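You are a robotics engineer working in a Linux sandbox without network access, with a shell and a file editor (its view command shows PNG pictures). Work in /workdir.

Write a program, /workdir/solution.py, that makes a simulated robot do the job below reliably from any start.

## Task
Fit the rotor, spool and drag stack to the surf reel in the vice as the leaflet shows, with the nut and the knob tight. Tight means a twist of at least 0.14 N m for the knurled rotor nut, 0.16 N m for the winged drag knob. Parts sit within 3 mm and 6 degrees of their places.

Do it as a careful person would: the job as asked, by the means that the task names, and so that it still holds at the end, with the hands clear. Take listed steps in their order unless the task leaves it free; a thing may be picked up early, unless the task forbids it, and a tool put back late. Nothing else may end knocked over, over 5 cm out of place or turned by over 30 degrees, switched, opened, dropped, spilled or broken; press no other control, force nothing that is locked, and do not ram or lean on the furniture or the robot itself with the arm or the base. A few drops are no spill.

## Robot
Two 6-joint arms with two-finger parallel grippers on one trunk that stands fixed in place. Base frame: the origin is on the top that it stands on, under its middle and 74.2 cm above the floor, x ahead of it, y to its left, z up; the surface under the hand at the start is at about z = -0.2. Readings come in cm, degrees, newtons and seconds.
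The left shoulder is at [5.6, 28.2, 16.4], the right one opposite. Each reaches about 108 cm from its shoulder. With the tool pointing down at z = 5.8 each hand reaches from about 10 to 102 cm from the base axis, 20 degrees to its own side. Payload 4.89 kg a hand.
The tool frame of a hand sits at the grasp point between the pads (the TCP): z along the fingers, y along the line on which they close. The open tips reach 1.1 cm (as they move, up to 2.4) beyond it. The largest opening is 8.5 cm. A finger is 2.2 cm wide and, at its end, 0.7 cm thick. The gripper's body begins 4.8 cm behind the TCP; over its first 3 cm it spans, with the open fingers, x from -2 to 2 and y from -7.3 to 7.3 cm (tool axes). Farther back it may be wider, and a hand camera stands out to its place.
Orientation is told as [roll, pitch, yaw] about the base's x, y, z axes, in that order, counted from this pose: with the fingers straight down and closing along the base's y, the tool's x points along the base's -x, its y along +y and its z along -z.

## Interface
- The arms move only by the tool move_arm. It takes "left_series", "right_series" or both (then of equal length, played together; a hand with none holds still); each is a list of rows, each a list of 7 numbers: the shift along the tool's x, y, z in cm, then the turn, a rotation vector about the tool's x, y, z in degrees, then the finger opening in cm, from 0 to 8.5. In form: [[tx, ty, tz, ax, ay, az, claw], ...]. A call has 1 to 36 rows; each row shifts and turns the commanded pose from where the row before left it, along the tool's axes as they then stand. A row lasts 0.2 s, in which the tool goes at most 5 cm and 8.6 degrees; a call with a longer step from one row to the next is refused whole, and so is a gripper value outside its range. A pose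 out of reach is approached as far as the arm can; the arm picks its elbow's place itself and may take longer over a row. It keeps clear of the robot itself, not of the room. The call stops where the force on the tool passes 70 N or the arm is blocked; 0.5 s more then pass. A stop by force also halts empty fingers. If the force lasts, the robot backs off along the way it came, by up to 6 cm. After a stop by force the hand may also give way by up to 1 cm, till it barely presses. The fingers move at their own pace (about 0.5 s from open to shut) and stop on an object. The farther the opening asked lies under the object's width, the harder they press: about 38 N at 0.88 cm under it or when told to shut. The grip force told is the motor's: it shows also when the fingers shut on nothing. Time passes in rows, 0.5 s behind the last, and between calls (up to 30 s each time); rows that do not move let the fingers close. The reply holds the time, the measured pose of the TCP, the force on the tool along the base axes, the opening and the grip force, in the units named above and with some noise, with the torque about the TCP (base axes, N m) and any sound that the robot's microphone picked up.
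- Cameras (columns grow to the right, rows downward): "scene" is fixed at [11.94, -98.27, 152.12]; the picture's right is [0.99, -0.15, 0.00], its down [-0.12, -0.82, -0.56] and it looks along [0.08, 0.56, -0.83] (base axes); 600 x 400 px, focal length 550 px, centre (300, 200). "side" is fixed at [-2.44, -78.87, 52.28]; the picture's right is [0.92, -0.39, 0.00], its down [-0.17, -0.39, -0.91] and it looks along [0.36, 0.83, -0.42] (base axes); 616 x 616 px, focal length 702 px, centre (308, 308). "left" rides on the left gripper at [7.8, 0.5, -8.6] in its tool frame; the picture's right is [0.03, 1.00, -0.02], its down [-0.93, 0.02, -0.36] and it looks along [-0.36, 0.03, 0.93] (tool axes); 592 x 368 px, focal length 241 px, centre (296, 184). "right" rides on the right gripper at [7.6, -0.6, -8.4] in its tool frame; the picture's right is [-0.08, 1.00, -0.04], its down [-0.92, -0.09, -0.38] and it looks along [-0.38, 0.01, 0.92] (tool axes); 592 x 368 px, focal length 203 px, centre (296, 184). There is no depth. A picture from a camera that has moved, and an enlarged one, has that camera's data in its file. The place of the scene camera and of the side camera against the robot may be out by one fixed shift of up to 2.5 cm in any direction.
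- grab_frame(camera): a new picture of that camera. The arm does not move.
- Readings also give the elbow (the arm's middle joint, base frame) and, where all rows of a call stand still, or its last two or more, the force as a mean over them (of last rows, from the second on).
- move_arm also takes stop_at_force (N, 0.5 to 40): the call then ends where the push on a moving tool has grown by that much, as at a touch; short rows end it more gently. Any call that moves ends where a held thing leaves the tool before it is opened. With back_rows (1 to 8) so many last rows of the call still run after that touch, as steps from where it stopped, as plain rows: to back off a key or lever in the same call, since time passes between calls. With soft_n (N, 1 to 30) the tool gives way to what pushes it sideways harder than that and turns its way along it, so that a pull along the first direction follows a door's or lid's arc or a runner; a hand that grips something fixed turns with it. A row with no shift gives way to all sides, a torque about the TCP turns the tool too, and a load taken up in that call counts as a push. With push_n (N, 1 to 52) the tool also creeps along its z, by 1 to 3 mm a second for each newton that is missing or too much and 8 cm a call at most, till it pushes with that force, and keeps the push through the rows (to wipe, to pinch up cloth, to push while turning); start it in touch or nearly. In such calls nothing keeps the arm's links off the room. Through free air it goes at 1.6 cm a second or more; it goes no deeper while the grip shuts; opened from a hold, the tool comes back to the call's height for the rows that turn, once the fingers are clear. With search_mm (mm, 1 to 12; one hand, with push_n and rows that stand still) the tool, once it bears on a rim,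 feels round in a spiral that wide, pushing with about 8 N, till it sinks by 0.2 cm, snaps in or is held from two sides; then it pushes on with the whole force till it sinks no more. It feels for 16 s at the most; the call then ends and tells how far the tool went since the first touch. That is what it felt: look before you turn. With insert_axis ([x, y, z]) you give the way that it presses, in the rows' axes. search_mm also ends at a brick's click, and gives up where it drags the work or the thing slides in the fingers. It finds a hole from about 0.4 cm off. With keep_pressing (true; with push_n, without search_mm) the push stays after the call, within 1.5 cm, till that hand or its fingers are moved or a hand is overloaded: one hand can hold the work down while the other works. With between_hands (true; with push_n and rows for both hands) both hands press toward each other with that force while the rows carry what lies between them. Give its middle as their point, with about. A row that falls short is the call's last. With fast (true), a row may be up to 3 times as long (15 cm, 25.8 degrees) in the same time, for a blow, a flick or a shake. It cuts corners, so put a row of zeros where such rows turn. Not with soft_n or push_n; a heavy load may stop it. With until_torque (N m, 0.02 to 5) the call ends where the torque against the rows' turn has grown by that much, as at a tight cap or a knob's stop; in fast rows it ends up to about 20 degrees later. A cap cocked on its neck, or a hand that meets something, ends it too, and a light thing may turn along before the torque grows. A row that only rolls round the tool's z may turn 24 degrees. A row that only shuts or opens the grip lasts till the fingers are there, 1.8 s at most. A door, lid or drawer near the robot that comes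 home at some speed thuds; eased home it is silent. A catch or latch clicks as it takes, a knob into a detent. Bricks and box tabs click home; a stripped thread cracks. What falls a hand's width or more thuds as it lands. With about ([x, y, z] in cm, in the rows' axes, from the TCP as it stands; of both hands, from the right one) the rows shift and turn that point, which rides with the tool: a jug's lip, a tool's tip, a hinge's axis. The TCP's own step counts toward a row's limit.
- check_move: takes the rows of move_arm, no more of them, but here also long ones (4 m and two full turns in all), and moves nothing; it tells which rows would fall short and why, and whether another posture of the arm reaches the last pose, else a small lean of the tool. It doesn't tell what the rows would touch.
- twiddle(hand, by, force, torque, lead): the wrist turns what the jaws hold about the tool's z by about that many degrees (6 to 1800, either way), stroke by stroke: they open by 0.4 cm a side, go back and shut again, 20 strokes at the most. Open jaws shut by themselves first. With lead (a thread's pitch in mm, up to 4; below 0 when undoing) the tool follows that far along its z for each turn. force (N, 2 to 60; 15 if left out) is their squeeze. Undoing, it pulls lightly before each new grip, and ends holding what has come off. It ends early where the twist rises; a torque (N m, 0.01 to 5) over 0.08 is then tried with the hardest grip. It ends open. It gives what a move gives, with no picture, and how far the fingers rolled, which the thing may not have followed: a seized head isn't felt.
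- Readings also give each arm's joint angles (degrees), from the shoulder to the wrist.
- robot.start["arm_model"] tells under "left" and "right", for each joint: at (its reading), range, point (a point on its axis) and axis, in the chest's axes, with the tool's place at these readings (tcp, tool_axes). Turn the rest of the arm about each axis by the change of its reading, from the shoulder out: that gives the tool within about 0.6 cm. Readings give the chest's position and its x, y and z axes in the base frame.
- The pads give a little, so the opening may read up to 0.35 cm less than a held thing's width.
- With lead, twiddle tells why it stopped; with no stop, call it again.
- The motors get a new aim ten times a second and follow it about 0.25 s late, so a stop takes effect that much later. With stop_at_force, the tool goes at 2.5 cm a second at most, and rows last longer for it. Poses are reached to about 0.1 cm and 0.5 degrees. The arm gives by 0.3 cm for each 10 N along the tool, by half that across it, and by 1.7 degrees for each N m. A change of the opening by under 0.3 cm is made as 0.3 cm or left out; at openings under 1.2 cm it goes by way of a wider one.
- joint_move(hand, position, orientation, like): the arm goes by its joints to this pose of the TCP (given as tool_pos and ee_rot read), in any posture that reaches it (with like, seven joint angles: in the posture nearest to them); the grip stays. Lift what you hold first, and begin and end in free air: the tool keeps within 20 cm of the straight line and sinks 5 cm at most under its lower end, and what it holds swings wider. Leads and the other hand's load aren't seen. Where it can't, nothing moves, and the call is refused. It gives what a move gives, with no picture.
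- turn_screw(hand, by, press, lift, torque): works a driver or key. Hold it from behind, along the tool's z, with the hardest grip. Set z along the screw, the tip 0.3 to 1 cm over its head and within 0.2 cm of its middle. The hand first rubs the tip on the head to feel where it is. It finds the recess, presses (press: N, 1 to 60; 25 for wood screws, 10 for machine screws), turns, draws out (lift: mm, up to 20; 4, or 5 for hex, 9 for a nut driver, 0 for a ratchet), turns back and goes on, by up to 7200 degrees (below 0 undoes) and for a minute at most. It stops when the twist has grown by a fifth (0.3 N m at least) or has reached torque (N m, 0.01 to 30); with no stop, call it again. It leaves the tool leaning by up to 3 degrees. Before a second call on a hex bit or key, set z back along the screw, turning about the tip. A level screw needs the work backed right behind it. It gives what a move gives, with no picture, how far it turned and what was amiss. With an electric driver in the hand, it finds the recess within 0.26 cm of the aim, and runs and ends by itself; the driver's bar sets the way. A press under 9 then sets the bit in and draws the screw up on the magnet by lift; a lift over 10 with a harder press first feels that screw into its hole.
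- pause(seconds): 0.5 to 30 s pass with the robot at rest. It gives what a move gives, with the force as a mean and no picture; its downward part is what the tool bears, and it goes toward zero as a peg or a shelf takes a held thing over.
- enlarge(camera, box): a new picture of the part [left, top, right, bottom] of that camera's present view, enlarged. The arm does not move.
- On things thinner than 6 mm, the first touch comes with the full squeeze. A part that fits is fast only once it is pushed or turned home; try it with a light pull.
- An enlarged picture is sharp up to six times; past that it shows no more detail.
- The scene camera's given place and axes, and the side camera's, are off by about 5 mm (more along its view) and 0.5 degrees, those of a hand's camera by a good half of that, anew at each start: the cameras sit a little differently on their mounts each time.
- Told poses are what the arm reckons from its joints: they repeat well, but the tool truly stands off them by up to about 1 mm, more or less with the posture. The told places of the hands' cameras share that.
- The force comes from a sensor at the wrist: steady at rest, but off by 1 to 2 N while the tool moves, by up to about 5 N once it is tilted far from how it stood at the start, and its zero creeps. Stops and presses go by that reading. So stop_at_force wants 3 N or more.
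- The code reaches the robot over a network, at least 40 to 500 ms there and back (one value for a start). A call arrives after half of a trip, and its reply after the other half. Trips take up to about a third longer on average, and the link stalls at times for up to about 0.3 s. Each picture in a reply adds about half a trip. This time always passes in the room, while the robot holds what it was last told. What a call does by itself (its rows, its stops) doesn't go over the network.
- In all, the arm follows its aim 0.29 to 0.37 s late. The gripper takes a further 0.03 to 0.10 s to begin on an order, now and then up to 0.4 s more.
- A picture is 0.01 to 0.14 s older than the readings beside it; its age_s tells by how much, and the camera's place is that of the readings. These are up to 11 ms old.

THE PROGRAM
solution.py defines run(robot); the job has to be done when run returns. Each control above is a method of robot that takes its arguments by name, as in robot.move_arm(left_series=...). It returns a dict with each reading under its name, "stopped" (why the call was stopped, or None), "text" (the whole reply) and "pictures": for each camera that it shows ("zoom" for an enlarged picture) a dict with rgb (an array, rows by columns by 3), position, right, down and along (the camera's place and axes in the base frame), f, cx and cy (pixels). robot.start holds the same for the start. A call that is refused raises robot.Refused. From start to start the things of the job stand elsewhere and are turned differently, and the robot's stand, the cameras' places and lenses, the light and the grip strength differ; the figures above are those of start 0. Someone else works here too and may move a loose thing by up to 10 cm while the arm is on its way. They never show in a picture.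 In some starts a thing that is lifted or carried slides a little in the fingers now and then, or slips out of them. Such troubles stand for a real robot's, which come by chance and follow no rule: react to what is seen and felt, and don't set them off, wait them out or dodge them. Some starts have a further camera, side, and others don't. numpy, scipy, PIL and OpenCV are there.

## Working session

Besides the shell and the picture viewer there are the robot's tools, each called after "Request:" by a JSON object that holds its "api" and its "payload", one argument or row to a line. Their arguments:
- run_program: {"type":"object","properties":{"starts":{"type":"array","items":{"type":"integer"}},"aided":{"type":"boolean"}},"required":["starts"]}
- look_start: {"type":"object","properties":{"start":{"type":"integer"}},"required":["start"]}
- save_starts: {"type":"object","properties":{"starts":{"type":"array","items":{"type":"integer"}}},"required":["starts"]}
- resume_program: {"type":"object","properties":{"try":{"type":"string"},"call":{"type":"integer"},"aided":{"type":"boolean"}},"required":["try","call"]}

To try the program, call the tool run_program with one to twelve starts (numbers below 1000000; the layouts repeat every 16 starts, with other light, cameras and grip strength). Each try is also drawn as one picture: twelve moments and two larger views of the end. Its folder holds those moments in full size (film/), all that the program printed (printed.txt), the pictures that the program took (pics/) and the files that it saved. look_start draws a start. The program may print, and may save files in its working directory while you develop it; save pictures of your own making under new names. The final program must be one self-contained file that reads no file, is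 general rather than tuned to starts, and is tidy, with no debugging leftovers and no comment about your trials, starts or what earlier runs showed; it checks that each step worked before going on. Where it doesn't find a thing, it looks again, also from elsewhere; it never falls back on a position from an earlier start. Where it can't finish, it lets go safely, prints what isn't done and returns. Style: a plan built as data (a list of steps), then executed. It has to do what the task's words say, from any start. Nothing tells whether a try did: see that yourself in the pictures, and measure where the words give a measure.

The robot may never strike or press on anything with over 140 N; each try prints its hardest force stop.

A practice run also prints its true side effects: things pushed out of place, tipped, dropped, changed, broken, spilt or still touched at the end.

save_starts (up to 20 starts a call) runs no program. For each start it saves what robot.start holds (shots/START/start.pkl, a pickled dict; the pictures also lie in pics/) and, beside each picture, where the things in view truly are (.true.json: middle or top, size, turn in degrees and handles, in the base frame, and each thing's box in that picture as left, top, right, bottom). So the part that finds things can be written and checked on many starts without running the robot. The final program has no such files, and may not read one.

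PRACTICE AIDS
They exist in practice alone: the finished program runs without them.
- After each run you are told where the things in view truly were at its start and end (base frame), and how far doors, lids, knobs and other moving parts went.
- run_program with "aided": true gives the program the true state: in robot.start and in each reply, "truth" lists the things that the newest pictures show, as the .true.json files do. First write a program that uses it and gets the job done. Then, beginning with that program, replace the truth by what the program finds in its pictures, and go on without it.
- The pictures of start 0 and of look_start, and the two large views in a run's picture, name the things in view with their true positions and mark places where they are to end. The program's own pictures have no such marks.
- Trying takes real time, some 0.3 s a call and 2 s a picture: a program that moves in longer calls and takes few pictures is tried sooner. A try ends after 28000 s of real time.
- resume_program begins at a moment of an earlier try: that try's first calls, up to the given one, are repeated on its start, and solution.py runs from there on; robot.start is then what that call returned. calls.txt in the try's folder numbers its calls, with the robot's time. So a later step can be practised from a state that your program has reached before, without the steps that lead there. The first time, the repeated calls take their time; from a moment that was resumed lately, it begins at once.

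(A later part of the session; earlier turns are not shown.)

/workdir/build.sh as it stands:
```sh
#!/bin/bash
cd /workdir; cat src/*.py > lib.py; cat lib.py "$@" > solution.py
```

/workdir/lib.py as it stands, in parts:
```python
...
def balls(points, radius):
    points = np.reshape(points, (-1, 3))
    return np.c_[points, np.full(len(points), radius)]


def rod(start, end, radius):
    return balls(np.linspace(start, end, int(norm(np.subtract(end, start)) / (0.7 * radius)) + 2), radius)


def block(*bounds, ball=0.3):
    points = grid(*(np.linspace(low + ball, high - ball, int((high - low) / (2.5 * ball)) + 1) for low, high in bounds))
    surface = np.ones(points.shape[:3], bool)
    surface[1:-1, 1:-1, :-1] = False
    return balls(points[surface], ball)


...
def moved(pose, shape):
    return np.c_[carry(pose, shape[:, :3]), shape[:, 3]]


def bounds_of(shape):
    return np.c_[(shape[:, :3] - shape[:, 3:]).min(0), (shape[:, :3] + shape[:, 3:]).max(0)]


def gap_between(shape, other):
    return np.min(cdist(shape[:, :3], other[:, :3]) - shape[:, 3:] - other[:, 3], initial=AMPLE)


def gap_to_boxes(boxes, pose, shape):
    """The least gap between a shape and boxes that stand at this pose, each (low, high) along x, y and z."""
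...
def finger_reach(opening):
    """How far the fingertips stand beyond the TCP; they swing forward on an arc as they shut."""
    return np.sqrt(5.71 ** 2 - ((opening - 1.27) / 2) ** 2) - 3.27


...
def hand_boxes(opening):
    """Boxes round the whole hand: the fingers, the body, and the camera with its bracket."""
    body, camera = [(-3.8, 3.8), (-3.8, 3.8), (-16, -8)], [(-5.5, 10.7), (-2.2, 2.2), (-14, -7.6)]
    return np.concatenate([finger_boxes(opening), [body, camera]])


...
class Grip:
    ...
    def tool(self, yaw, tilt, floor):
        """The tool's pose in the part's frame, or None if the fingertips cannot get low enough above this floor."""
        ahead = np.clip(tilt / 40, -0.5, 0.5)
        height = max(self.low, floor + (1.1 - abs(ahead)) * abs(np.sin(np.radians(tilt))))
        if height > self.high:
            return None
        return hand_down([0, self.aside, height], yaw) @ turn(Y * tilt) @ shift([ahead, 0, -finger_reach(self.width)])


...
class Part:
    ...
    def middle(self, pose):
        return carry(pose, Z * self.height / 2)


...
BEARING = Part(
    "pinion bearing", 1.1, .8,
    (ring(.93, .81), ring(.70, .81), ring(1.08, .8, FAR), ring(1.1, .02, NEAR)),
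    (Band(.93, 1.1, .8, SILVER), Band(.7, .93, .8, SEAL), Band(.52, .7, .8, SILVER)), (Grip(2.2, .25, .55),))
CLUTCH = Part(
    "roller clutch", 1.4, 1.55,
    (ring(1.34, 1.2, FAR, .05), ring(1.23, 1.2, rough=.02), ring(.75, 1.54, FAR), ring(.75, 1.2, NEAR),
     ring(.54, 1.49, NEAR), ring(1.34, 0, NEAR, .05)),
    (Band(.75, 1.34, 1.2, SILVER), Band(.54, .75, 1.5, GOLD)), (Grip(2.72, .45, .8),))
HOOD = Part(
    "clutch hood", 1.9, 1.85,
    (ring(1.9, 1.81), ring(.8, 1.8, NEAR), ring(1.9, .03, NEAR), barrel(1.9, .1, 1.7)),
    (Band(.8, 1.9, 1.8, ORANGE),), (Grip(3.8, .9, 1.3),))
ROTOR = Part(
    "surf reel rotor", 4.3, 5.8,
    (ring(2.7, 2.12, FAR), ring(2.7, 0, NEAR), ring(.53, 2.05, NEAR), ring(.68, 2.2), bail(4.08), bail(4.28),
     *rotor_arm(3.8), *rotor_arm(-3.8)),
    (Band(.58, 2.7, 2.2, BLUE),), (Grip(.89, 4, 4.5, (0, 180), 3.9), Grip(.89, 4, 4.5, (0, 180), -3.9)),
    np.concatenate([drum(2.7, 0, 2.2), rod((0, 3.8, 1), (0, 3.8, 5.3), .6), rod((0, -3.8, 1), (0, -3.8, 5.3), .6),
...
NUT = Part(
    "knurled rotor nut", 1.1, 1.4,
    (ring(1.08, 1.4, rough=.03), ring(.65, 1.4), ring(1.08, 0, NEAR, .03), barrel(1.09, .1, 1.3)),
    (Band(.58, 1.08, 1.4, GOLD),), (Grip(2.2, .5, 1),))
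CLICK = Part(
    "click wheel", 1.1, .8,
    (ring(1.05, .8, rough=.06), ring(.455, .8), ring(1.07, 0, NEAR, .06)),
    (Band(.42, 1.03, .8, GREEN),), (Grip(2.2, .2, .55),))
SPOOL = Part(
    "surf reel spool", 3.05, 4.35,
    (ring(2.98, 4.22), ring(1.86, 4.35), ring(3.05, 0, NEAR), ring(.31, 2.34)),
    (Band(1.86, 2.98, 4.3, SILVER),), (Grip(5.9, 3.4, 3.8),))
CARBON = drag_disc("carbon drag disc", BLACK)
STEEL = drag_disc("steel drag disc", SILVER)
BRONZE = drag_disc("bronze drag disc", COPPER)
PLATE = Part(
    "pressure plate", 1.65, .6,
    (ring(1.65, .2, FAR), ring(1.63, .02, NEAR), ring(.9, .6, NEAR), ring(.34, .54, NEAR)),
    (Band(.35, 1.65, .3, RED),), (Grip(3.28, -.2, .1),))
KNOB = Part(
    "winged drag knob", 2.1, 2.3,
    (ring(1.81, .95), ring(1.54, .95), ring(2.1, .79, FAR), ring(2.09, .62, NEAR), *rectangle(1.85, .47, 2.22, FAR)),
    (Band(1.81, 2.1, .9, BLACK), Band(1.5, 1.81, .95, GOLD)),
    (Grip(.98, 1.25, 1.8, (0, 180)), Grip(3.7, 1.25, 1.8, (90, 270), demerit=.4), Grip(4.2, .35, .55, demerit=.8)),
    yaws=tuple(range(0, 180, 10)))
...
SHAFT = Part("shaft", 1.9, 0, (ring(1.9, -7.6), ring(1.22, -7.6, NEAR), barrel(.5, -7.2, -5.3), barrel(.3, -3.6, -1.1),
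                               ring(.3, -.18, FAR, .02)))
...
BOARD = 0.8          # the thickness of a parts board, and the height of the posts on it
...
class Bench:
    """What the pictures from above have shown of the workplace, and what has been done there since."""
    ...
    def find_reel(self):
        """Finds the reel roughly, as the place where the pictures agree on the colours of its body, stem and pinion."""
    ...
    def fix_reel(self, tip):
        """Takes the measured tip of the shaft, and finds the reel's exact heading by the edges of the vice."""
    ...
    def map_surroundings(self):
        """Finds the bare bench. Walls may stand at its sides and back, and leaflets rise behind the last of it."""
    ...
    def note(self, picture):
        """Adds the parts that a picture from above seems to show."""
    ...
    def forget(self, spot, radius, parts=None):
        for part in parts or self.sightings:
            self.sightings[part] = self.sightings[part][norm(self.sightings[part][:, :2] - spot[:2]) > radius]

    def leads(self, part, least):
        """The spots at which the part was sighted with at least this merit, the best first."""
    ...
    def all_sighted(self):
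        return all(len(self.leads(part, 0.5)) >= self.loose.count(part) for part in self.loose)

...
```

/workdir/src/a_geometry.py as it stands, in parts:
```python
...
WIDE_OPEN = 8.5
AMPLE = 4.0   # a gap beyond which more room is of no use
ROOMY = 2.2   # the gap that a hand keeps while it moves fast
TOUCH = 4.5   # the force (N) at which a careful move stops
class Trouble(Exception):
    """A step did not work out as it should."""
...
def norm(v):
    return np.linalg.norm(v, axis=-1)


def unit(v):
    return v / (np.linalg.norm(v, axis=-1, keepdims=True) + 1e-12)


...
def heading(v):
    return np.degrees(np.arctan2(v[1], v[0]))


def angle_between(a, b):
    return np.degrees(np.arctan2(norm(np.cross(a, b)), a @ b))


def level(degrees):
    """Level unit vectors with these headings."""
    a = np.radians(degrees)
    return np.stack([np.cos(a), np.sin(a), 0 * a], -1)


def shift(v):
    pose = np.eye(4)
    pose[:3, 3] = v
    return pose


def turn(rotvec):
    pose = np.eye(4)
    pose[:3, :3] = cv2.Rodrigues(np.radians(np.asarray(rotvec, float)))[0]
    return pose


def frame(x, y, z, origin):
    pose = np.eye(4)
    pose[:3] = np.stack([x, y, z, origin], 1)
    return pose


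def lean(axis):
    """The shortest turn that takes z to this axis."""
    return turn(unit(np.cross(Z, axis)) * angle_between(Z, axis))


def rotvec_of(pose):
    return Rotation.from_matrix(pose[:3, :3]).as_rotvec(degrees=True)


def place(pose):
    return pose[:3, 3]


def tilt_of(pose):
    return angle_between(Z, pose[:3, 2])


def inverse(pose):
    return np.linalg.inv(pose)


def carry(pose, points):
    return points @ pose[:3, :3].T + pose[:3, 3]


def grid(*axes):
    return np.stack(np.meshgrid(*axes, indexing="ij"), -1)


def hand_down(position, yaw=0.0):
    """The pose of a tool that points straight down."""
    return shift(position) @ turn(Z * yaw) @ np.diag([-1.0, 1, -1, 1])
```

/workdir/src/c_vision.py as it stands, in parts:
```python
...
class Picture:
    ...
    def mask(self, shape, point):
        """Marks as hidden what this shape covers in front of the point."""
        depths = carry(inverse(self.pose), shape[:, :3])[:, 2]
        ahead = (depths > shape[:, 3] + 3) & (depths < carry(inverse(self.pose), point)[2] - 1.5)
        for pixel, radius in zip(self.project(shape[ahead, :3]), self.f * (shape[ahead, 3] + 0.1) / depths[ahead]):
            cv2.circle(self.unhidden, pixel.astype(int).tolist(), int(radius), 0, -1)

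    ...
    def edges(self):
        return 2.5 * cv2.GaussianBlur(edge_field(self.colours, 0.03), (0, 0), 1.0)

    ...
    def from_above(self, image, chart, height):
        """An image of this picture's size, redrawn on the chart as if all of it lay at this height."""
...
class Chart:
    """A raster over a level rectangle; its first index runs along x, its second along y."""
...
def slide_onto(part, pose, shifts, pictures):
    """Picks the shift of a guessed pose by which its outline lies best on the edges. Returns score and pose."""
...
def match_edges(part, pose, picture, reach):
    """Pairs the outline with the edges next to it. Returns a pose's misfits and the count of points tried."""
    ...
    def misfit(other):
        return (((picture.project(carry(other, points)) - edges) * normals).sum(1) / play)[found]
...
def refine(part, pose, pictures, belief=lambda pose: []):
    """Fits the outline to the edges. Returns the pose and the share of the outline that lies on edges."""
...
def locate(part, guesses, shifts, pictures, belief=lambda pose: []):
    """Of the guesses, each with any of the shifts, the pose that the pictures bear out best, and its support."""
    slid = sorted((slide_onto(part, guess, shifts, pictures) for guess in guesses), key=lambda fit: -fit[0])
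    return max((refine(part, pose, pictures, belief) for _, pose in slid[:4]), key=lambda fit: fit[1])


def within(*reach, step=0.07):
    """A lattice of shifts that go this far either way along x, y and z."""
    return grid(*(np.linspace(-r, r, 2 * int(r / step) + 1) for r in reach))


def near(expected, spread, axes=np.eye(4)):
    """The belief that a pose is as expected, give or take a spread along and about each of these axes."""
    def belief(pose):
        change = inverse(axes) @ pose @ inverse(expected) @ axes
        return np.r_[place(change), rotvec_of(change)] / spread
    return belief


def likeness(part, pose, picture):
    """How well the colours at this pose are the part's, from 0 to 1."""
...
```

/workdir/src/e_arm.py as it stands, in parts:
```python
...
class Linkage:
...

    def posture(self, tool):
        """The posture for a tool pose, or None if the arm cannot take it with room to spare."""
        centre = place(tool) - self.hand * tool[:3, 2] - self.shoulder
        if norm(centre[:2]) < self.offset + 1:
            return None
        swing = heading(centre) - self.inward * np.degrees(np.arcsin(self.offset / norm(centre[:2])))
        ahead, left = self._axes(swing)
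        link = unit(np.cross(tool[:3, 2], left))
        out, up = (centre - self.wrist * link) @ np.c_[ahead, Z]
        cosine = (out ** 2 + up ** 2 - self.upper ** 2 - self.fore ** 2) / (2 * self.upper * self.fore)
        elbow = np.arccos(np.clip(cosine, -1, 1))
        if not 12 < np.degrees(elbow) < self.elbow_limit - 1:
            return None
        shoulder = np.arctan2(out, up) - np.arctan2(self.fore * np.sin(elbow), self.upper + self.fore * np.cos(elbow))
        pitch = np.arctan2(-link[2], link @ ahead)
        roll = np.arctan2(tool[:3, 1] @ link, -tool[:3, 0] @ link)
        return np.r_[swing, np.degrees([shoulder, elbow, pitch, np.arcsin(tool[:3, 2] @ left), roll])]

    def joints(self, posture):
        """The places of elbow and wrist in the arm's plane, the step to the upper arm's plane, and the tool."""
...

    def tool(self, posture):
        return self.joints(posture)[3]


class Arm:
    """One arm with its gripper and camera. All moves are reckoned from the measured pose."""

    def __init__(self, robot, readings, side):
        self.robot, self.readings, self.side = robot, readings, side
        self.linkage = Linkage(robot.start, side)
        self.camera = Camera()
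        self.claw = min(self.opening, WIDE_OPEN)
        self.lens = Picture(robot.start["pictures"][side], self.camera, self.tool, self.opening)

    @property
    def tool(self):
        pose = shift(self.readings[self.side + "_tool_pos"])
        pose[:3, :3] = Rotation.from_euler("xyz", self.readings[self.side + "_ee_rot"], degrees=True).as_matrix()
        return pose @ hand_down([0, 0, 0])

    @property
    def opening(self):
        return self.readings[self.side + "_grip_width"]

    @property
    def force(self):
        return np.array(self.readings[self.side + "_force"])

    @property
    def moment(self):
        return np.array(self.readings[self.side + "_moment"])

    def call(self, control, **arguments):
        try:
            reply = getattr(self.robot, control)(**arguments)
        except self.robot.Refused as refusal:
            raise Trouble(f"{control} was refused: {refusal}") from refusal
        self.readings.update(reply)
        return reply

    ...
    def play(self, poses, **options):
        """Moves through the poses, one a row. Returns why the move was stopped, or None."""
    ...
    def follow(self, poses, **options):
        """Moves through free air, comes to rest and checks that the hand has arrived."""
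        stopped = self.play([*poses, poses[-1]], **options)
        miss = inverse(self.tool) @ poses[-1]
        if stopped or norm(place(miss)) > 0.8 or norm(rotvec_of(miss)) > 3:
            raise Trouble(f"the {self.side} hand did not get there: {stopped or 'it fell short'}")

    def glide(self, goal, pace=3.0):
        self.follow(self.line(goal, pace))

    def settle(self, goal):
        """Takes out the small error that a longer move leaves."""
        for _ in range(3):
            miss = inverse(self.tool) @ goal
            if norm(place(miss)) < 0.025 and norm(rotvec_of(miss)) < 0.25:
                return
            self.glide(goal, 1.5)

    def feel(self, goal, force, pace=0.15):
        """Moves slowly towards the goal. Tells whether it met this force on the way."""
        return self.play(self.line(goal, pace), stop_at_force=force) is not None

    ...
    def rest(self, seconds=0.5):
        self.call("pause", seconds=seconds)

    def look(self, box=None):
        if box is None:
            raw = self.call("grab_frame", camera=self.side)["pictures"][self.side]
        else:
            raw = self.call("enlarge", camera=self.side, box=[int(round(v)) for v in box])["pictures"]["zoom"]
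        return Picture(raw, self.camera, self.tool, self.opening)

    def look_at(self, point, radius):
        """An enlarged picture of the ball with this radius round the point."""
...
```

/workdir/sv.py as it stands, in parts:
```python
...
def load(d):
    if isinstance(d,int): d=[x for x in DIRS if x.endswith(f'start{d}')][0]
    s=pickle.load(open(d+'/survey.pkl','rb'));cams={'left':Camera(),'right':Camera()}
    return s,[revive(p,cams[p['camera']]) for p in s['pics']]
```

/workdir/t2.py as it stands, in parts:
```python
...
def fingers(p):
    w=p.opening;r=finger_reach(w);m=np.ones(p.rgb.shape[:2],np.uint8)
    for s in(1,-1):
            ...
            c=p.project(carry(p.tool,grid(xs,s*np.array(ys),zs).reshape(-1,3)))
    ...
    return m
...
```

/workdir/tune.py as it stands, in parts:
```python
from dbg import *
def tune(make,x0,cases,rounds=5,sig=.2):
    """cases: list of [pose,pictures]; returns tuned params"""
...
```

```bash
cd /workdir && python - <<'EOF'
s=open('src/e_arm.py').read()
s=s.replace('''    def tool(self, posture):
        return self.joints(posture)[3]
''','''    def tool(self, posture):
        return self.joints(posture)[3]

    def shape(self, posture):
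        """The arm as balls: shoulder and upper arm, forearm, wrist."""
        elbow, wrist, step, tool = self.joints(posture)
        centre, along = carry(tool, -Z * self.hand), tool[:3, 2]
        upper = [rod(self.shoulder, self.shoulder + 1.1 * step, 6.6), rod(self.shoulder + step, elbow + step, 5.8)]
        fore = [rod(elbow + 1.1 * step, elbow, 6.4), rod(elbow, wrist, 4.8)]
        end = [rod(wrist - 0.1 * step, wrist + step, 4.6), rod(wrist + step, centre, 4.6),
               rod(centre - 2 * along, centre + 8 * along, 4.3)]
        return [np.concatenate(group) for group in (upper, fore, end)]

    @cached_property
    def foot(self):
        ground = self.shoulder * [1, 1, 0]
        return np.concatenate([rod(ground + Z * 3, self.shoulder + Z, 7),
                               moved(shift(ground), block((-9.5, 9.5), (-9.5, 9.5), (-0.6, 0.6), ball=0.6))])
''')
s=s.replace('''        return np.r_[swing, np.degrees([shoulder, elbow, pitch, np.arcsin(tool[:3, 2] @ left), roll])]
''','''        if abs(np.degrees(roll)) > self.roll_limit - 3:
            return None
        return np.r_[swing, np.degrees([shoulder, elbow, pitch, np.arcsin(tool[:3, 2] @ left), roll])]
''')
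s=s.replace('''    @property
    def opening(self):''','''    @property
    def posture(self):
        posture = self.linkage.posture(self.tool, spare=-1)
        if posture is None:
            raise Trouble(f"the {self.side} arm is in a posture from which no way is known")
        return posture

    @property
    def mount(self):
        """The camera's pose in the tool's frame."""
        return inverse(self.lens.tool) @ self.lens.pose

    @property
    def opening(self):''')
s=s.replace("def posture(self, tool):","def posture(self, tool, spare=2):").replace("self.roll_limit - 3","self.roll_limit - 2 * spare").replace("12 < np.degrees(elbow) < self.elbow_limit - 1","5 * spare < np.degrees(elbow) < self.elbow_limit - spare").replace("self.offset + 1:","self.offset + 1 + spare / 2:")
s=s.replace("self.claw = min(self.opening, WIDE_OPEN)","self.claw = WIDE_OPEN\n        self.load = None   # the part in the fingers and its pose in the tool's frame")
s=s.replace('''    def call(self''','''    def boxes(self):
        """Boxes round the hand and what it holds."""
        if self.load is None:
            return hand_boxes(max(self.opening, self.claw))
        part, held = self.load
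        return np.concatenate([hand_boxes(self.opening), [bounds_of(moved(held, part.body))]])

    def call(self''')
open('src/e_arm.py','w').write(s)
EOF
cat > src/f_pilot.py <<'EOF'
# ---------------------------------------------------------------- finding ways

PARKED = np.array([0.0, -10, 40, -80, 0, 0])
CAMERA_POLE = np.concatenate([rod((0, 0, 2), (0, 0, 10), 6), rod((-4, 0, 14), (-24, 0, 70), 3.5)])


def crowding(gap):
    """How much a narrow gap counts against a pose."""
    return 3 * max(1.2 - gap, 0) ** 2 + 0.1 * max(2.5 - gap, 0)


class Pilot:
    """Moves the arms clear of the workplace. One arm works at a time; the other stands upright."""

    def __init__(self, robot, bench):
        readings = dict(robot.start)
        self.bench = bench
        self.arms = [Arm(robot, readings, side) for side in ("left", "right")]
        self.arm = self.arms[0]

    def other(self, arm):
        return self.arms[arm is self.arms[0]]

    def surroundings(self, arm, without=None):
        other = self.other(arm).linkage
        return np.concatenate([self.bench.obstacles(without), CAMERA_POLE, other.foot, *other.shape(PARKED)])

    def room(self, arm, posture, boxes, obstacles):
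        """The least gap round the arm in this posture; the links have to keep a centimetre more than the hand."""
        if posture is None:
            return -np.inf
        tool = arm.linkage.tool(posture)
        upper, fore, wrist = arm.linkage.shape(posture)
        own, links = np.concatenate([upper, arm.linkage.foot]), np.concatenate([upper, fore, wrist])
        outermost = np.concatenate([links, balls(carry(tool, np.array([grid(*box) for box in boxes])), 0)])
        to_walls = self.bench.walls[:, 2] - outermost[:, :2] @ self.bench.walls[:, :2].T - outermost[:, 3:]
        return min(gap_to_boxes(boxes, tool, np.concatenate([obstacles, own])), np.min(to_walls, initial=AMPLE) - 1,
                   gap_between(links, obstacles) - 1, gap_between(wrist, own))

    def way(self, arm, goal):
        """Postures that lead to the goal, as directly as the room allows."""
        obstacles, boxes, start = self.surroundings(arm), arm.boxes(), arm.posture
        needed = min(ROOMY, *(self.room(arm, end, boxes, obstacles) - 0.2 for end in (start, goal)))

        def detours(posture):
            tool = arm.linkage.tool(posture)
            outward = unit((place(tool) - arm.linkage.shoulder) * [1, 1, 0])
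            steps = [Z * 0, Z * 7, -7 * tool[:3, 2], Z * 15, -15 * tool[:3, 2], Z * 26, Z * 18 + 12 * outward]
            return [p for step in steps if (p := arm.linkage.posture(shift(step) @ tool, spare=0)) is not None]

        def length(stops):
            return norm(np.diff([place(arm.linkage.tool(stop)) for stop in stops], axis=0)).sum()

        def clear(a, b):
            count = int(max(length([a, b]) / 2.5, np.abs(a - b).max() / 10)) + 2
            return all(self.room(arm, p, boxes, obstacles) >= needed for p in np.linspace(a, b, count)[1:])

        for stops in sorted(([start, a, b, goal] for a in detours(start) for b in detours(goal)), key=length):
            if all(clear(a, b) for a, b in itertools.pairwise(stops)):
                return stops
        raise Trouble(f"the {arm.side} arm has no clear way")

    def swing(self, arm, goal):
        poses = []
        for a, b in itertools.pairwise(self.way(arm, goal)):
            if np.abs(a - b).max() > 0.05:
                steps = [inverse(p) @ q for p, q in itertools.pairwise(map(arm.linkage.tool, np.linspace(a, b, 21)))]
                count = int(20 * max(max(norm(place(step)) / 4.3, norm(rotvec_of(step)) / 7.6) for step in steps)) + 1
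                poses += [arm.linkage.tool(p) for p in [*np.linspace(a, b, count + 1)[1:], b]]
        if poses:
            arm.follow(poses[:-1])

    def park(self, arm):
        if np.abs(arm.posture - PARKED).max() > 3:
            self.swing(arm, PARKED)

    def travel(self, arm, tool):
        goal = arm.linkage.posture(tool)
        if goal is None:
            raise Trouble(f"a pose is out of the {arm.side} arm's reach")
        self.park(self.other(arm))
        self.arm = arm
        self.swing(arm, goal)

    def can_stand(self, arm, tool, boxes=hand_boxes(WIDE_OPEN)):
        return self.room(arm, arm.linkage.posture(tool), boxes, self.surroundings(arm)) >= ROOMY

    def standoff(self, arm, tool, way, least):
        """The nearest pose along this way from the tool's, at least so far off, where the hand has ample room."""
        obstacles = self.surroundings(arm)
        poses = [shift(way * distance) @ tool for distance in np.arange(least, least + 16, 1.5)]
        return max(poses, key=lambda pose: min(self.room(arm, arm.linkage.posture(pose), arm.boxes(), obstacles), ROOMY))

    def look_down(self, x, y, arms):
        """A wide and a closer picture from straight above this spot, by the first of the arms that gets there."""
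        for arm in arms:
            tool = frame(Y, X, -Z, np.array([x, y, 48.0])) @ inverse(arm.mount)
            if self.can_stand(arm, tool):
                arm.claw = WIDE_OPEN
                self.travel(arm, tool)
                return [arm.look(), arm.look(np.r_[arm.lens.size / 4, arm.lens.size * 3 / 4])]
        return []

    def viewpoint(self, arm, target, radius, sights):
        """A handy pose from which the camera has a free view of the target, well aside from the given sights."""
        obstacles = np.concatenate([self.surroundings(arm, target), arm.linkage.foot])
        offsets = obstacles[:, :3] - target
        yaw = heading(target - arm.linkage.shoulder) - np.clip(arm.posture[5], -90, 90)
        choices = []
        for slant, azimuth in itertools.product((17, 30, 45), range(0, 360, 30)):
            sight = carry(turn(Z * azimuth) @ turn(Y * slant), -Z)
            if any(angle_between(sight, other) < 28 for other in sights):
                continue
            beside = (norm(np.cross(offsets, sight)) - obstacles[:, 3])[offsets @ sight < -1]
            hidden = np.clip(1 - np.min(beside, initial=99) / (radius + 0.4), 0, 2)
            for distance, spin in itertools.product((19, 27), (0, 70, -70)):
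                upright = hand_down([0, 0, 0], yaw + spin)
                aim = carry(upright, Z * distance - place(arm.mount))
                tool = shift(target) @ swivel(aim, sight) @ upright @ shift(-Z * distance)
                effort = angle_between(aim, sight) + 0.1 * abs(spin) + 0.5 * norm(place(tool) - place(arm.tool))
                choices.append((effort + slant + 2 * distance + 150 * hidden, tool))
        return next((tool for _, tool in sorted(choices, key=lambda c: c[0]) if self.can_stand(arm, tool)), None)

    def close_up(self, arm, target, radius, earlier):
        """One more enlarged picture of the target, from another side than the earlier ones."""
        tool = self.viewpoint(arm, target, radius, [target - place(picture.pose) for picture in earlier])
        if tool is None:
            raise Trouble(f"the {arm.side} hand has no view of a spot")
        arm.claw = WIDE_OPEN
        self.travel(arm, tool)
        picture = arm.look_at(target, 1.15 * radius + 1.3)
        picture.mask(self.surroundings(arm, target), target)
        return picture


EOF
cat > src/g_job.py <<'EOF'
# ---------------------------------------------------------------- the work

FINGER_PLAY = 1.0    # by how much the fingers open wider than a part
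TILTS = (0, 10, -10, 20, 30, -20, 40, 50)
GAUGE_VIEWS = ((-90, 14, 8), (-90, -22, 7), (-30, 0, 7), (30, 0, 15), (90, -22, 7), (90, 14, 8))   # yaw, tilt, distance


class Lost(Trouble):
    """A part is not where it was, or not in the fingers."""


@dataclass
class Grasp:
    cost: float
    arm: Arm
    grip: Grip
    local: np.ndarray   # the tool's pose in the part's frame


class Job:
    """The skills from which the steps of the plan are made."""

    def __init__(self, robot, parts):
        self.bench = Bench(parts)
        self.pilot = Pilot(robot, self.bench)
        self.tips = {}     # the reel's frame as each arm has measured it
        self.yaws = {}     # how each fitted part is turned against the reel

    # -------- looking round

    def survey(self):
        bench = self.bench
        for arm in self.pilot.arms:
            for x, y in ((36, 26), (36, 8), (18, 8), (18, 26)):
                bench.pictures += self.pilot.look_down(x, -y * arm.linkage.inward, [arm])
        bench.find_reel()
        bench.map_surroundings()

    def gauge(self, arm):
        """Measures the shaft from several sides, and with it how the camera truly sits on the hand."""
        tip, views = place(self.bench.reel), []
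        for yaw, tilt, distance in GAUGE_VIEWS:
            tool = hand_down(tip, heading(tip - arm.linkage.shoulder) + yaw) @ turn(Y * tilt) @ shift(-Z * distance)
            if self.pilot.can_stand(arm, tool):
                self.pilot.travel(arm, tool)
                views.append(arm.look_at(tip - Z * 5, 4.6))
        if len(views) < 4:
            return
        rough = locate(SHAFT, [shift(tip)], within(1.6, 1.6, 1.6, step=0.1), views)[0]
        upright = near(shift(place(rough)), [0.3] * 3 + [0.2] * 3, rough)
        poses = [locate(SHAFT, [shift(place(rough))], within(0.6, 0.6, 0.2), [view], upright)[0] for view in views]
        x = np.r_[np.zeros(6), place(rough)]
        for _ in range(3):
            misfits = [match_edges(SHAFT, pose, view, 2.5)[0] for pose, view in zip(poses, views)]

            def all_misfits(x):
                arm.camera.correction = shift(x[:3]) @ turn(x[3:6])
                return np.concatenate([misfit(shift(x[6:])) for misfit in misfits] + [x[:6] / 0.3])
            x = least_squares(all_misfits, x, loss="soft_l1").x
            poses = [shift(x[6:])] * len(views)
        if np.mean(np.abs(all_misfits(x)) < 1.5) > 0.6:
            self.tips[arm] = shift(x[6:])
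        else:
            arm.camera.correction = np.eye(4)

    def measure_reel(self):
        for arm in 2 * self.pilot.arms[::-1]:
            if arm not in self.tips:
                self.gauge(arm)
            if arm in self.tips:
                self.bench.reel[:3, 3] = place(self.tips[arm])
        if not self.tips:
            raise Trouble("the shaft could not be measured")
        self.bench.fix_reel(place(self.bench.reel))
        for tip in self.tips.values():
            tip[:3, :3] = self.bench.reel[:3, :3]

    @property
    def arms(self):
        """The arms that are fit for work, the one that is out first."""
        return sorted(self.tips, key=lambda arm: arm is not self.pilot.arm)

    def overlooks(self):
        return carry(self.bench.reel, grid([-14, 2, 16], [-28, -9, 9, 28], [0]).reshape(-1, 3))[:, :2]

    def look_down(self, spot):
        pictures = self.pilot.look_down(*spot[:2], self.arms)
        for picture in pictures:
            self.bench.note(picture)
        return pictures

    def take_stock(self):
        """Picks out the parts in the pictures, and looks at what is least well seen while any is missing."""
        bench = self.bench
        for picture in bench.pictures:
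            bench.note(picture)
        spots = list(self.overlooks())
        while spots and not bench.all_sighted():
            distances = cdist(spots, [place(picture.pose)[:2] for picture in bench.pictures]).min(1)
            if distances.max() < 14:
                break
            bench.pictures += self.look_down(spots.pop(distances.argmax()))
        bench.map_surroundings()

    # -------- finding a part

    def inspect(self, arm, part, spot):
        """Looks closely at a spot. Returns the part's pose there and the pictures, or None if it is not there."""
        pictures = []
        for _ in range(2):
            pictures.append(self.pilot.close_up(arm, spot + Z * part.height / 2, part.radius, pictures))
        tilts = [np.eye(4)] + [turn(level(side) * tilt) for tilt in (13, 27) for side in range(0, 360, 45)]
        shifts = within(1.2, 1.2, 1.1, step=0.08)
        yaw = max(part.yaws, key=lambda yaw: slide_onto(part, shift(spot) @ turn(Z * yaw), shifts, pictures)[0])
        pose, support = locate(part, [shift(spot) @ tilt @ turn(Z * yaw) for tilt in tilts], shifts, pictures)
        if len(part.yaws) > 1:
            pose, support = locate(part, [pose @ turn(Z * yaw) for yaw in part.yaws], within(0.3, 0.3, 0.3), pictures)
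        colour = np.mean([likeness(part, pose, picture) for picture in pictures])
        self.trace("inspect", part, pose, pictures, support=support, colour=colour, foot=pose[2, 3] - self.bench.height)
        if support < 0.5 or colour < 0.45 or not -0.4 < pose[2, 3] - self.bench.height < 2.2:
            return None
        if tilt_of(pose) < 3:
            pose = shift(part.middle(pose) - Z * part.height / 2) @ turn(Z * heading(pose[:3, 0]))
        return pose, pictures

    def spots_to_try(self, part, last_seen):
        """Where the part may be: first by the pictures at hand, then by new ones, the nearest to its last place first."""
        yield from self.bench.leads(part, 0.45)[:4]
        if last_seen is not None:
            self.look_down(last_seen)
            yield from self.bench.leads(part, 0.4)[:2]
        around = place(self.bench.reel) if last_seen is None else last_seen
        for spot in sorted(self.overlooks(), key=lambda spot: norm(spot - around[:2])):
            self.look_down(spot)
            yield from self.bench.leads(part, 0.4)[:2]
        yield from self.bench.leads(part, 0.15)[:6]

    def find(self, part, last_seen):
        for spot in self.spots_to_try(part, last_seen):
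            arm = next((arm for arm in self.arms if self.pilot.viewpoint(arm, spot, part.radius, []) is not None), None)
            if arm and (found := self.inspect(arm, part, spot)):
                return found
            self.bench.forget(spot, 1.6, [part])
        raise Trouble(f"the {part.name} is nowhere to be seen")

    # -------- taking it

    def clutter(self, part, pose, pictures):
        """Low things next to the part on which a fingertip might land: where all the close-ups show edges."""
        chart = Chart(place(pose) - part.radius - 2, place(pose) + part.radius + 2, 0.06)
        slopes = []
        for picture in pictures:
            flat = cv2.GaussianBlur(picture.from_above(np.log(picture.colours + 20), chart, pose[2, 3] + 0.7), (0, 0), 1.2)
            shown = cv2.erode(picture.from_above(picture.unhidden, chart, pose[2, 3] + 0.7), np.ones((11, 11)))
            slopes.append(cv2.dilate(norm(np.concatenate(np.gradient(flat, axis=(0, 1)), 2)) * shown, np.ones((3, 3))))
        places = chart.places(3 * np.argwhere(np.min(slopes, axis=0)[::3, ::3] > 0.025))
        places = places[norm(places - part.middle(pose)[:2]) > part.radius + 0.4]
        return balls(np.c_[places, np.full(len(places), pose[2, 3] + BOARD)], 0)

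    def best_grasp(self, arm, part, pose, clutter, failed):
        obstacles = self.pilot.surroundings(arm, place(pose))
        floor = 0.15 - BOARD * (pose[2, 3] > self.bench.height + 1.7 * BOARD)
        choices = []
        for grip in part.grips:
            for yaw, tilt in itertools.product(grip.yaws, TILTS):
                local = grip.tool(yaw, tilt, floor)
                if local is not None:
                    repeats = sum(norm(rotvec_of(inverse(tool) @ pose @ local)) < 25 for tool in failed)
                    effort = norm(rotvec_of(inverse(arm.tool) @ pose @ local)) / 1500
                    choices.append(Grasp(grip.demerit + max(tilt / 45, -tilt / 15) + effort + 3 * repeats, arm, grip, local))
        best = Grasp(np.inf, arm, None, None)
        for grasp in sorted(choices, key=lambda grasp: grasp.cost):
            if grasp.cost >= best.cost:
                break
            tool = pose @ grasp.local
            if arm.linkage.posture(tool @ shift(-Z * 6)) is None:
                continue
            swept = hand_boxes(grasp.grip.width + FINGER_PLAY)
            swept[:, 2, 0] -= 8
            pads = swept[[0, 4]]
            lowest = min(carry(tool, grid(*pad))[..., 2].min() for pad in pads) - self.bench.height
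            grasp.cost += (crowding(self.pilot.room(arm, arm.linkage.posture(tool), swept, obstacles))
                           + 3 * max(0.25 - gap_to_boxes(pads, tool, clutter), 0) + 10 * max(0.05 - lowest, 0))
            best = min(best, grasp, key=lambda grasp: grasp.cost)
        return best

    def choose_grasp(self, part, pose, pictures, failed):
        """The best grasp of either arm. If it is the other arm's, that one takes its own look at the part."""
        clutter, looker = self.clutter(part, pose, pictures), self.pilot.arm
        grasp = min((self.best_grasp(arm, part, pose, clutter, failed) for arm in self.arms),
                    key=lambda grasp: grasp.cost + 0.4 * (grasp.arm is not looker))
        self.trace("grasp", part, pose, pictures, cost=grasp.cost, side=grasp.arm.side, tilt=angle_between(-Z, grasp.local[:3, 2]), _clutter=clutter, _local=grasp.local)
        if grasp.cost > 30:
            raise Trouble(f"neither hand can get at the {part.name}")
        if grasp.arm is not looker:
            found = self.inspect(grasp.arm, part, place(pose))
            if found is None:
                raise Lost(f"the {part.name} has been moved")
            pose, pictures = found
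            grasp = self.best_grasp(grasp.arm, part, pose, clutter, failed)
        return grasp, pose, pictures

    def back_out(self, arm, least=3):
        arm.glide(self.pilot.standoff(arm, arm.tool, -arm.tool[:3, 2], least), 2)

    def take(self, part, pose, grasp):
        arm, tool = grasp.arm, pose @ grasp.local
        arm.claw = grasp.grip.width + FINGER_PLAY
        hover = tool @ shift(-Z * (part.height - grasp.grip.low + 0.9))
        self.pilot.travel(arm, self.pilot.standoff(arm, hover, -tool[:3, 2], 3))
        try:
            if arm.feel(hover, TOUCH, 0.45):
                raise Lost(f"the hand met something on its way to the {part.name}")
            arm.settle(hover)
            picture = arm.look_at(part.middle(pose), 1.15 * part.radius + 0.8)
            picture.mask(self.pilot.surroundings(arm, place(pose)), part.middle(pose))
            now, support = refine(part, pose, [picture], near(pose, [0.02] * 3 + [0.5] * 3, pose))
            self.trace("hover", part, now, [picture], support=support, colour=likeness(part, now, picture), d=place(now) - place(pose))
            if support < 0.3:
                raise Lost(f"the {part.name} has been moved")
            arm.feel(tool, TOUCH, 0.3)
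            if norm(place(arm.tool) - place(tool)) > 0.25:
                raise Lost(f"the fingers met something beside the {part.name}")
            arm.grip(0)
            self.trace("gripped", part, pose, [], w=arm.opening, F=arm.force)
            if abs(arm.opening - grasp.grip.width) > 0.35:
                raise Lost(f"the fingers did not shut squarely on the {part.name}")
        except Trouble:
            arm.grip(max(arm.opening + 0.4, grasp.grip.width + FINGER_PLAY))
            self.back_out(arm)
            raise
        arm.load = part, inverse(arm.tool) @ pose
        self.bench.forget(place(pose), part.radius + 0.7)
        arm.glide(shift(1.2 * pose[:3, 2]) @ arm.tool, 0.4)
        self.back_out(arm)

    def check_load(self, arm):
        """Sees how the part lies in the fingers now. Returns how far it is off from where it was thought to be."""
        part, held = arm.load
        if min(abs(arm.opening - grip.width) for grip in part.grips) > 0.5:
            raise Lost(f"the {part.name} slipped out of the fingers")
        pose = arm.tool @ held
        picture = arm.look_at(part.middle(pose), 1.15 * part.radius + 0.9)
        pinch = arm.tool @ shift(Z * (finger_reach(arm.opening) - 0.5))
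        now, support = refine(part, pose, [picture], near(pose, [0.03, 0.02, 0.02, 1, 1, 1], pinch))
        self.trace("held", part, now, [picture], support=support, colour=likeness(part, now, picture), d=place(inverse(arm.tool) @ now) - place(held), r=rotvec_of(inverse(arm.tool) @ now @ inverse(held)), _expected=pose)
        if support < 0.65:
            guesses = [pinch @ shift(Z * depth) @ turn(Y * pitch) @ inverse(pinch) @ pose
                       for depth in (-0.3, 0, 0.3, 0.6) for pitch in range(-24, 25, 8)]
            slid = locate(part, guesses, within(1.1, 0.1, 0.15, step=0.04) @ pinch[:3, :3].T, [picture],
                          near(pose, [0.2, 0.02, 0.1, 1, 4, 1], pinch))
            now, support = max((now, support), slid, key=lambda fit: fit[1])
            self.trace("slid", part, now, [picture], support=support, colour=likeness(part, now, picture), d=place(inverse(arm.tool) @ now) - place(held), r=rotvec_of(inverse(arm.tool) @ now @ inverse(held)))
        if support > 0.45:
            arm.load = part, inverse(arm.tool) @ now
        return np.max(norm(moved(arm.load[1], part.body) - moved(held, part.body)))

    # -------- putting it on the shaft

    def on_shaft(self, arm, height, yaw=0.0):
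        return self.tips[arm] @ shift(Z * height) @ turn(Z * yaw)

    def roomiest_yaw(self, arm, yaws, height, local, opening):
        """The turn about the shaft that leaves the hand most room when it stands so against this height on the shaft."""
        obstacles = self.pilot.surroundings(arm, place(self.bench.reel))

        def cost(yaw):
            tool = self.on_shaft(arm, height, yaw) @ local
            room = self.pilot.room(arm, arm.linkage.posture(tool, spare=5), hand_boxes(opening), obstacles)
            return crowding(room) + norm(rotvec_of(inverse(arm.tool) @ tool)) / 1500
        return min(yaws, key=cost)

    def foot_height(self, arm):
        return (inverse(self.tips[arm]) @ arm.tool @ arm.load[1])[2, 3]

    def rise(self, arm):
        arm.glide(self.pilot.standoff(arm, arm.tool, Z, max(self.bench.reel[2, 3] + 4 - arm.tool[2, 3], 1)), 2)

    def thread(self, arm, step):
        """Lowers the part in the fingers over the shaft as far as the hand can go, and lets go of it."""
        part, held = arm.load
        yaws = range(0, 360, 15) if step.yaw is None else [step.yaw]
        yaw = self.roomiest_yaw(arm, yaws, step.seat, inverse(held), arm.opening + FINGER_PLAY)

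        def tool_for(height):
            return self.on_shaft(arm, height, yaw) @ inverse(arm.load[1])

        self.pilot.travel(arm, tool_for(3))
        for attempt in range(4):
            for _ in range(4):
                arm.glide(tool_for(1), 1)
                if self.check_load(arm) < 0.2:
                    break
            arm.settle(tool_for(0.5))
            fingertips = carry(inverse(arm.load[1]), Z * finger_reach(arm.opening))[2]
            lowest = max(step.seat - 0.15, -6.95 - fingertips)
            hit = arm.feel(tool_for(max(lowest, -0.8)), TOUCH, 0.15)
            self.trace("down", part, None, [], hit=hit, foot=self.foot_height(arm), F=arm.force)
            if self.foot_height(arm) > -0.3:
                arm.play([arm.tool] * 2, push_n=6, search_mm=3, insert_axis=(-arm.tool[2, :3]).tolist())
                self.trace("searched", part, None, [], foot=self.foot_height(arm), F=arm.force, text=arm.readings["stopped"])
            elif not hit:
                arm.feel(tool_for(lowest), TOUCH, 0.4)
                self.trace("down", part, None, [], foot=self.foot_height(arm), F=arm.force)
            if self.foot_height(arm) < -0.25:
                arm.grip(arm.opening + FINGER_PLAY)
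                arm.load = None
                self.yaws[part] = yaw
                self.rise(arm)
                return
        raise Lost(f"the {part.name} does not go over the shaft")

    def press(self, arm, step, force):
        """Presses on a fitted part with the fingertips, astride the shaft. Returns how far it stands above its seat."""
        opening, top = step.press
        local = hand_down(Z * (top + finger_reach(opening)))
        yaws = range(0, 360, 30) if len(step.part.yaws) == 1 else self.yaws[step.part] + np.array([90, 270])
        yaw = self.roomiest_yaw(arm, yaws, step.seat, local, opening)
        seated = self.on_shaft(arm, step.seat, yaw) @ local
        above = self.on_shaft(arm, max(step.seat, -top) + 2.5, yaw) @ local
        arm.claw = opening
        self.pilot.travel(arm, above)
        if not arm.feel(shift(Z * 0.5) @ seated, TOUCH, 0.5) or force > TOUCH:
            arm.feel(shift(-Z * 0.7) @ seated, force, 0.12)
        excess = arm.tool[2, 3] - seated[2, 3]
        self.trace("pressed", step.part, None, [], excess=excess, F=arm.force)
        arm.glide(above, 2.5)
        return excess

    def fit(self, step):
        part, failed, last_seen = step.part, [], None
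        for _ in range(8):
            pose, pictures = self.find(part, last_seen)
            last_seen = place(pose)
            try:
                grasp, pose, pictures = self.choose_grasp(part, pose, pictures, failed)
                failed.append(pose @ grasp.local)
                self.take(part, pose, grasp)
                self.thread(grasp.arm, step)
                break
            except Lost as loss:
                print(f"Trying again: {loss}.")
                if self.pilot.arm.load is not None:
                    self.pilot.arm.load = None
        else:
            raise Trouble(f"the {part.name} could not be brought to the shaft")
        arm = self.pilot.arm
        self.bench.loose.remove(part)
        seat = self.on_shaft(arm, step.seat, self.yaws[part])
        self.trace("released", part, seat, [arm.look_at(part.middle(seat), part.radius + 1.5)])
        if step.press:
            excess = self.press(arm, step, 10)
            if abs(excess) > 0.25:
                raise Trouble(f"the {part.name} sits {excess:.1f} cm off its place")
        self.bench.fitted.append(moved(seat, part.body))

    def tighten(self, step):
        """Screws a part down in half turns until it resists with well over the twist asked for."""
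        arm, grip = self.pilot.arm, step.part.grips[0]
        height, apart = step.seat + THREAD_LENGTH, 2 * step.part.radius + FINGER_PLAY
        tools = [self.on_shaft(arm, height, self.yaws[step.part]) @ grip.tool(yaw, 0, 0) for yaw in grip.yaws]
        tool = min((t for t in tools if arm.linkage.posture(t) is not None), key=lambda t: abs(arm.linkage.posture(t)[5] + 50))
        arm.claw = apart
        self.pilot.travel(arm, self.pilot.standoff(arm, tool, Z, 3))
        if arm.feel(tool, TOUCH, 0.5):
            raise Trouble("blocked")
        arm.rest()
        idle = arm.moment[2]
        for _ in range(30):
            arm.settle(tool)
            arm.grip(0)
            stroke, start = 90 - arm.posture[5], arm.tool
            count = int(stroke / 20) + 1
            stopped = arm.play([start @ turn(Z * stroke * k / count) for k in range(1, count + 1)], until_torque=0.12, push_n=3)
            self.trace("stroke", step.part, None, [], stopped=bool(stopped), M=arm.moment[2] - idle, F=arm.force, dz=arm.tool[2, 3] - start[2, 3], w=arm.opening)
            twist = 0
            while stopped and twist < 1.8 * step.twist and arm.posture[5] < 150:
                arm.play([arm.tool @ turn(Z * 4)])
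                arm.rest()
                twist = arm.moment[2] - idle
                self.trace("twist", step.part, None, [], M=twist, w=arm.opening)
            arm.grip(apart)
            if twist >= 1.8 * step.twist:
                break
            height = max(height - THREAD_PITCH * stroke / 360, step.seat)
            start = arm.tool
            arm.follow([start @ turn(-Z * 22.5 * k) for k in range(1, 9)])
            tool = self.on_shaft(arm, height) @ grip.tool(heading(-(inverse(self.tips[arm]) @ arm.tool)[:3, 0]), 0, 0)
        else:
            self.rise(arm)
            raise Trouble(f"the {step.part.name} does not get tight")
        self.rise(arm)

    def withdraw(self):
        for arm in self.pilot.arms:
            self.pilot.park(arm)

    def trace(self, *a, **k):
        pass


EOF
cat > src/h_plan.py <<'EOF'
# ---------------------------------------------------------------- the plan

THREAD_PITCH = 0.1
THREAD_LENGTH = 0.62


@dataclass(frozen=True)
class Do:
    what: str
    skill: object

    def __str__(self):
        return self.what

    def execute(self, job):
        self.skill(job)


@dataclass(frozen=True)
class Fit:
    """Put a part on the shaft. Its foot ends at the height seat, counted from the shaft's tip."""
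    part: Part
    seat: float
    press: tuple = None   # the fingers' opening with which it is pressed home, and the height of the face they meet
    yaw: float = None     # its turn against the reel, if that matters

    def __str__(self):
        return f"fit the {self.part.name}"

    def execute(self, job):
        job.fit(self)


@dataclass(frozen=True)
class Tighten:
    """Screw a part down to its seat, with at least this twist (N m)."""
    part: Part
    seat: float
    twist: float

    def __str__(self):
        return f"tighten the {self.part.name}"

    def execute(self, job):
        job.tighten(self)


PLAN = [
    Do("survey the bench", Job.survey),
    Do("measure the reel", Job.measure_reel),
    Do("take stock of the parts", Job.take_stock),
    Fit(BEARING, -7.98),
    Fit(CLUTCH, -7.15, (1.7, 1.2)),
    Fit(HOOD, -7.6, (1.7, 1.85)),
    Fit(ROTOR, -7.33, (1.7, 2.2), yaw=0),
    Fit(NUT, -4.53, (1.4, 1.4)),
    Tighten(NUT, -5.15, 0.14),
    Fit(CLICK, -3.75, (1.2, 0.8)),
    Fit(SPOOL, -5.15, (4.0, 4.35)),
    Fit(CARBON, -2.58),
    Fit(STEEL, -2.43),
    Fit(CARBON, -2.28),
    Fit(BRONZE, -2.13),
    Fit(CARBON, -1.98),
    Fit(PLATE, -1.8, (1.2, 0.6)),
    Fit(KNOB, -0.55),
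    Tighten(KNOB, -1.17, 0.16),
    Do("take the hands away", Job.withdraw),
]


def run(robot):
    job = Job(robot, [step.part for step in PLAN if isinstance(step, Fit)])
    for index, step in enumerate(PLAN):
        try:
            step.execute(job)
        except Trouble as trouble:
            print(f"Could not {step}: {trouble}.")
            print("Not done: " + "; ".join(map(str, PLAN[index:])) + ".")
            return
        print(f"Done: {step}.")
EOF
python - <<'EOF'
s=open('/workdir/src/a_geometry.py').read()
s=s.replace('''def lean(axis):
    """The shortest turn that takes z to this axis."""
    return turn(unit(np.cross(Z, axis)) * angle_between(Z, axis))''','''def swivel(a, b):
    """The shortest turn that takes one direction to another."""
    return turn(unit(np.cross(a, b)) * angle_between(a, b))''')
open('/workdir/src/a_geometry.py','w').write(s)
EOF
cat > x_trace.py <<'EOF'


# ---- development tracing
import pickle, time, traceback
LOG = []
def _trace(self, tag, part, pose, pictures, **values):
    rd = self.pilot.arm.readings
    truth = [t for t in rd.get("truth", []) if part is not None and t["name"] == part.name] if pictures else []
    if pose is not None and truth:
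        truth = [min(truth, key=lambda t: norm(place(pose) - t["centre"]))]
    f = lambda v: np.round(v, 2) if isinstance(v, (float, np.ndarray, np.floating)) else v
    print(f"  [{len(LOG)} c{CALLS[0]} t{rd['clock']:.0f}] {tag}", *(f"{k}={f(v)}" for k, v in values.items() if k[0] != "_"),
          *([f"at {place(pose).round(2)} tilt {tilt_of(pose):.1f} yaw {heading(pose[:3, 0]):.1f}"] if pose is not None and pictures and tag != "grasp" else []),
          *([f"TRUE {t['centre'][:2]} {t['foot_top_z'][0]} tilt {t['tilt']} yaw {t['yaw']}" for t in truth] if tag != "grasp" else []), flush=True)
    LOG.append(dict(tag=tag, part=part and part.name, pose=pose, values=values, truth=truth, pictures=[_pack(p) for p in pictures]))
def _pack(p):
    return {k: getattr(p, k) for k in ("tool", "opening", "rgb", "size", "f", "centre", "told")} | {"corr": p.camera.correction, "mask": np.packbits(p.unhidden)}
Job.trace = _trace
CALLS = [0]
_call = Arm.call
def _counted(self, control, **arguments):
    CALLS[0] += 1
    reply = _call(self, control, **arguments)
    for line in reply["text"].split("\n"):
        if any(w in line for w in ("sound", "heard", "thud")): print("     SOUND", CALLS[0], line)
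    if reply.get("stopped") and not any(k in arguments for k in ("stop_at_force", "until_torque")): print("     STOP", CALLS[0], reply["stopped"])
    return reply
Arm.call = _counted
_init = Job.__init__
JOBS = []
def _new(self, *a):
    _init(self, *a); JOBS.append(self)
Job.__init__ = _new
_run = run
def run(robot):
    t = time.time()
    try:
        _run(robot)
    except Exception:
        traceback.print_exc(file=__import__("sys").stdout)
    finally:
        j = JOBS[0]
        pickle.dump(dict(log=LOG, reel=j.bench.reel, height=j.bench.height, tips={a.side: v for a, v in j.tips.items()}, walls=j.bench.walls,
                         survey=[_pack(p) for p in j.bench.pictures], start=robot.start), open("log.pkl", "wb"))
        print(f"real {time.time() - t:.0f} s, cpu {time.process_time():.0f} s" + "\n" * 1 + " " * 4000)
EOF
python - <<'EOF'
s=open('/workdir/src/g_job.py').read()
s=s.replace('''        if np.mean(np.abs(all_misfits(x)) < 1.5) > 0.6:''','''        self.trace("gauge", SHAFT, poses[0], views, x=x, good=np.mean(np.abs(all_misfits(x)) < 1.5), med=np.median(np.abs(all_misfits(x))))
        if np.mean(np.abs(all_misfits(x)) < 1.5) > 0.6:''')
open('/workdir/src/g_job.py','w').write(s)
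EOF
./build.sh x_trace.py; python -c "import solution"
```

```text
(no output)
```

Request:
{"api": "run_program", "payload": {
  "starts": [3],
  "aided": true
}}

```text
start 3: the program ran to its end; ended at 111 s after 66 calls; force stops 0; side effects: none; picture: runs/018_start3/film.png
truly, at the start (base frame, cm): pinion bearing middle [25.9, -11.1, 1.2], turned -91.0 degrees; roller clutch middle [40.3, -39.0, 0.4], turned -4.0 degrees; clutch hood middle [30.5, -35.4, 0.5], turned -11.0 degrees; surf reel rotor middle [15.0, -20.9, 2.5], turned 0.0 degrees; click wheel middle [47.9, 35.0, 0.0], turned 94.0 degrees; surf reel spool middle [18.8, -1.8, 1.7], turned 171.0 degrees; carbon drag disc middle [32.1, 14.3, 1.2], turned -72.0 degrees; steel drag disc middle [31.6, 20.8, 1.2], turned 86.0 degrees; carbon drag disc middle [38.5, 21.5, 1.2], turned -97.0 degrees; bronze drag disc middle [31.0, 27.6, 1.2], turned 82.0 degrees; carbon drag disc middle [39.2, 14.8, 1.2], turned 99.0 degrees; pressure plate middle [38.0, 28.2, 1.5], turned 86.0 degrees; winged drag knob middle [57.3, 24.6, 0.7], turned -77.0 degrees; leaflet middle [60.6, -8.5, 12.8], turned -80.0 degrees
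truly, at the end (base frame, cm): pinion bearing middle [26.4, -10.9, 1.2], turned -159.0 degrees; roller clutch middle [40.3, -39.0, 0.4], turned -4.0 degrees; clutch hood middle [30.5, -35.4, 0.5], turned -11.0 degrees; surf reel rotor middle [15.0, -20.9, 2.5], turned 0.0 degrees; click wheel middle [47.9, 35.0, 0.0], turned 94.0 degrees; surf reel spool middle [18.8, -1.8, 1.7], turned 171.0 degrees; carbon drag disc middle [32.1, 14.3, 1.2], turned -72.0 degrees; steel drag disc middle [31.6, 20.8, 1.2], turned 86.0 degrees; carbon drag disc middle [38.5, 21.5, 1.2], turned -97.0 degrees; bronze drag disc middle [31.0, 27.6, 1.2], turned 82.0 degrees; carbon drag disc middle [39.2, 14.8, 1.2], turned 99.0 degrees; pressure plate middle [38.0, 28.2, 1.5], turned 86.0 degrees; knurled rotor nut middle [15.9, 5.3, 0.3], turned -37.0 degrees; winged drag knob middle [57.3, 24.6, 0.7], turned -77.0 degrees; white parts board middle [33.1, -19.0, 0.4], turned -91.0 degrees; leaflet middle [60.6, -8.5, 12.8], turned -80.0 degrees
```

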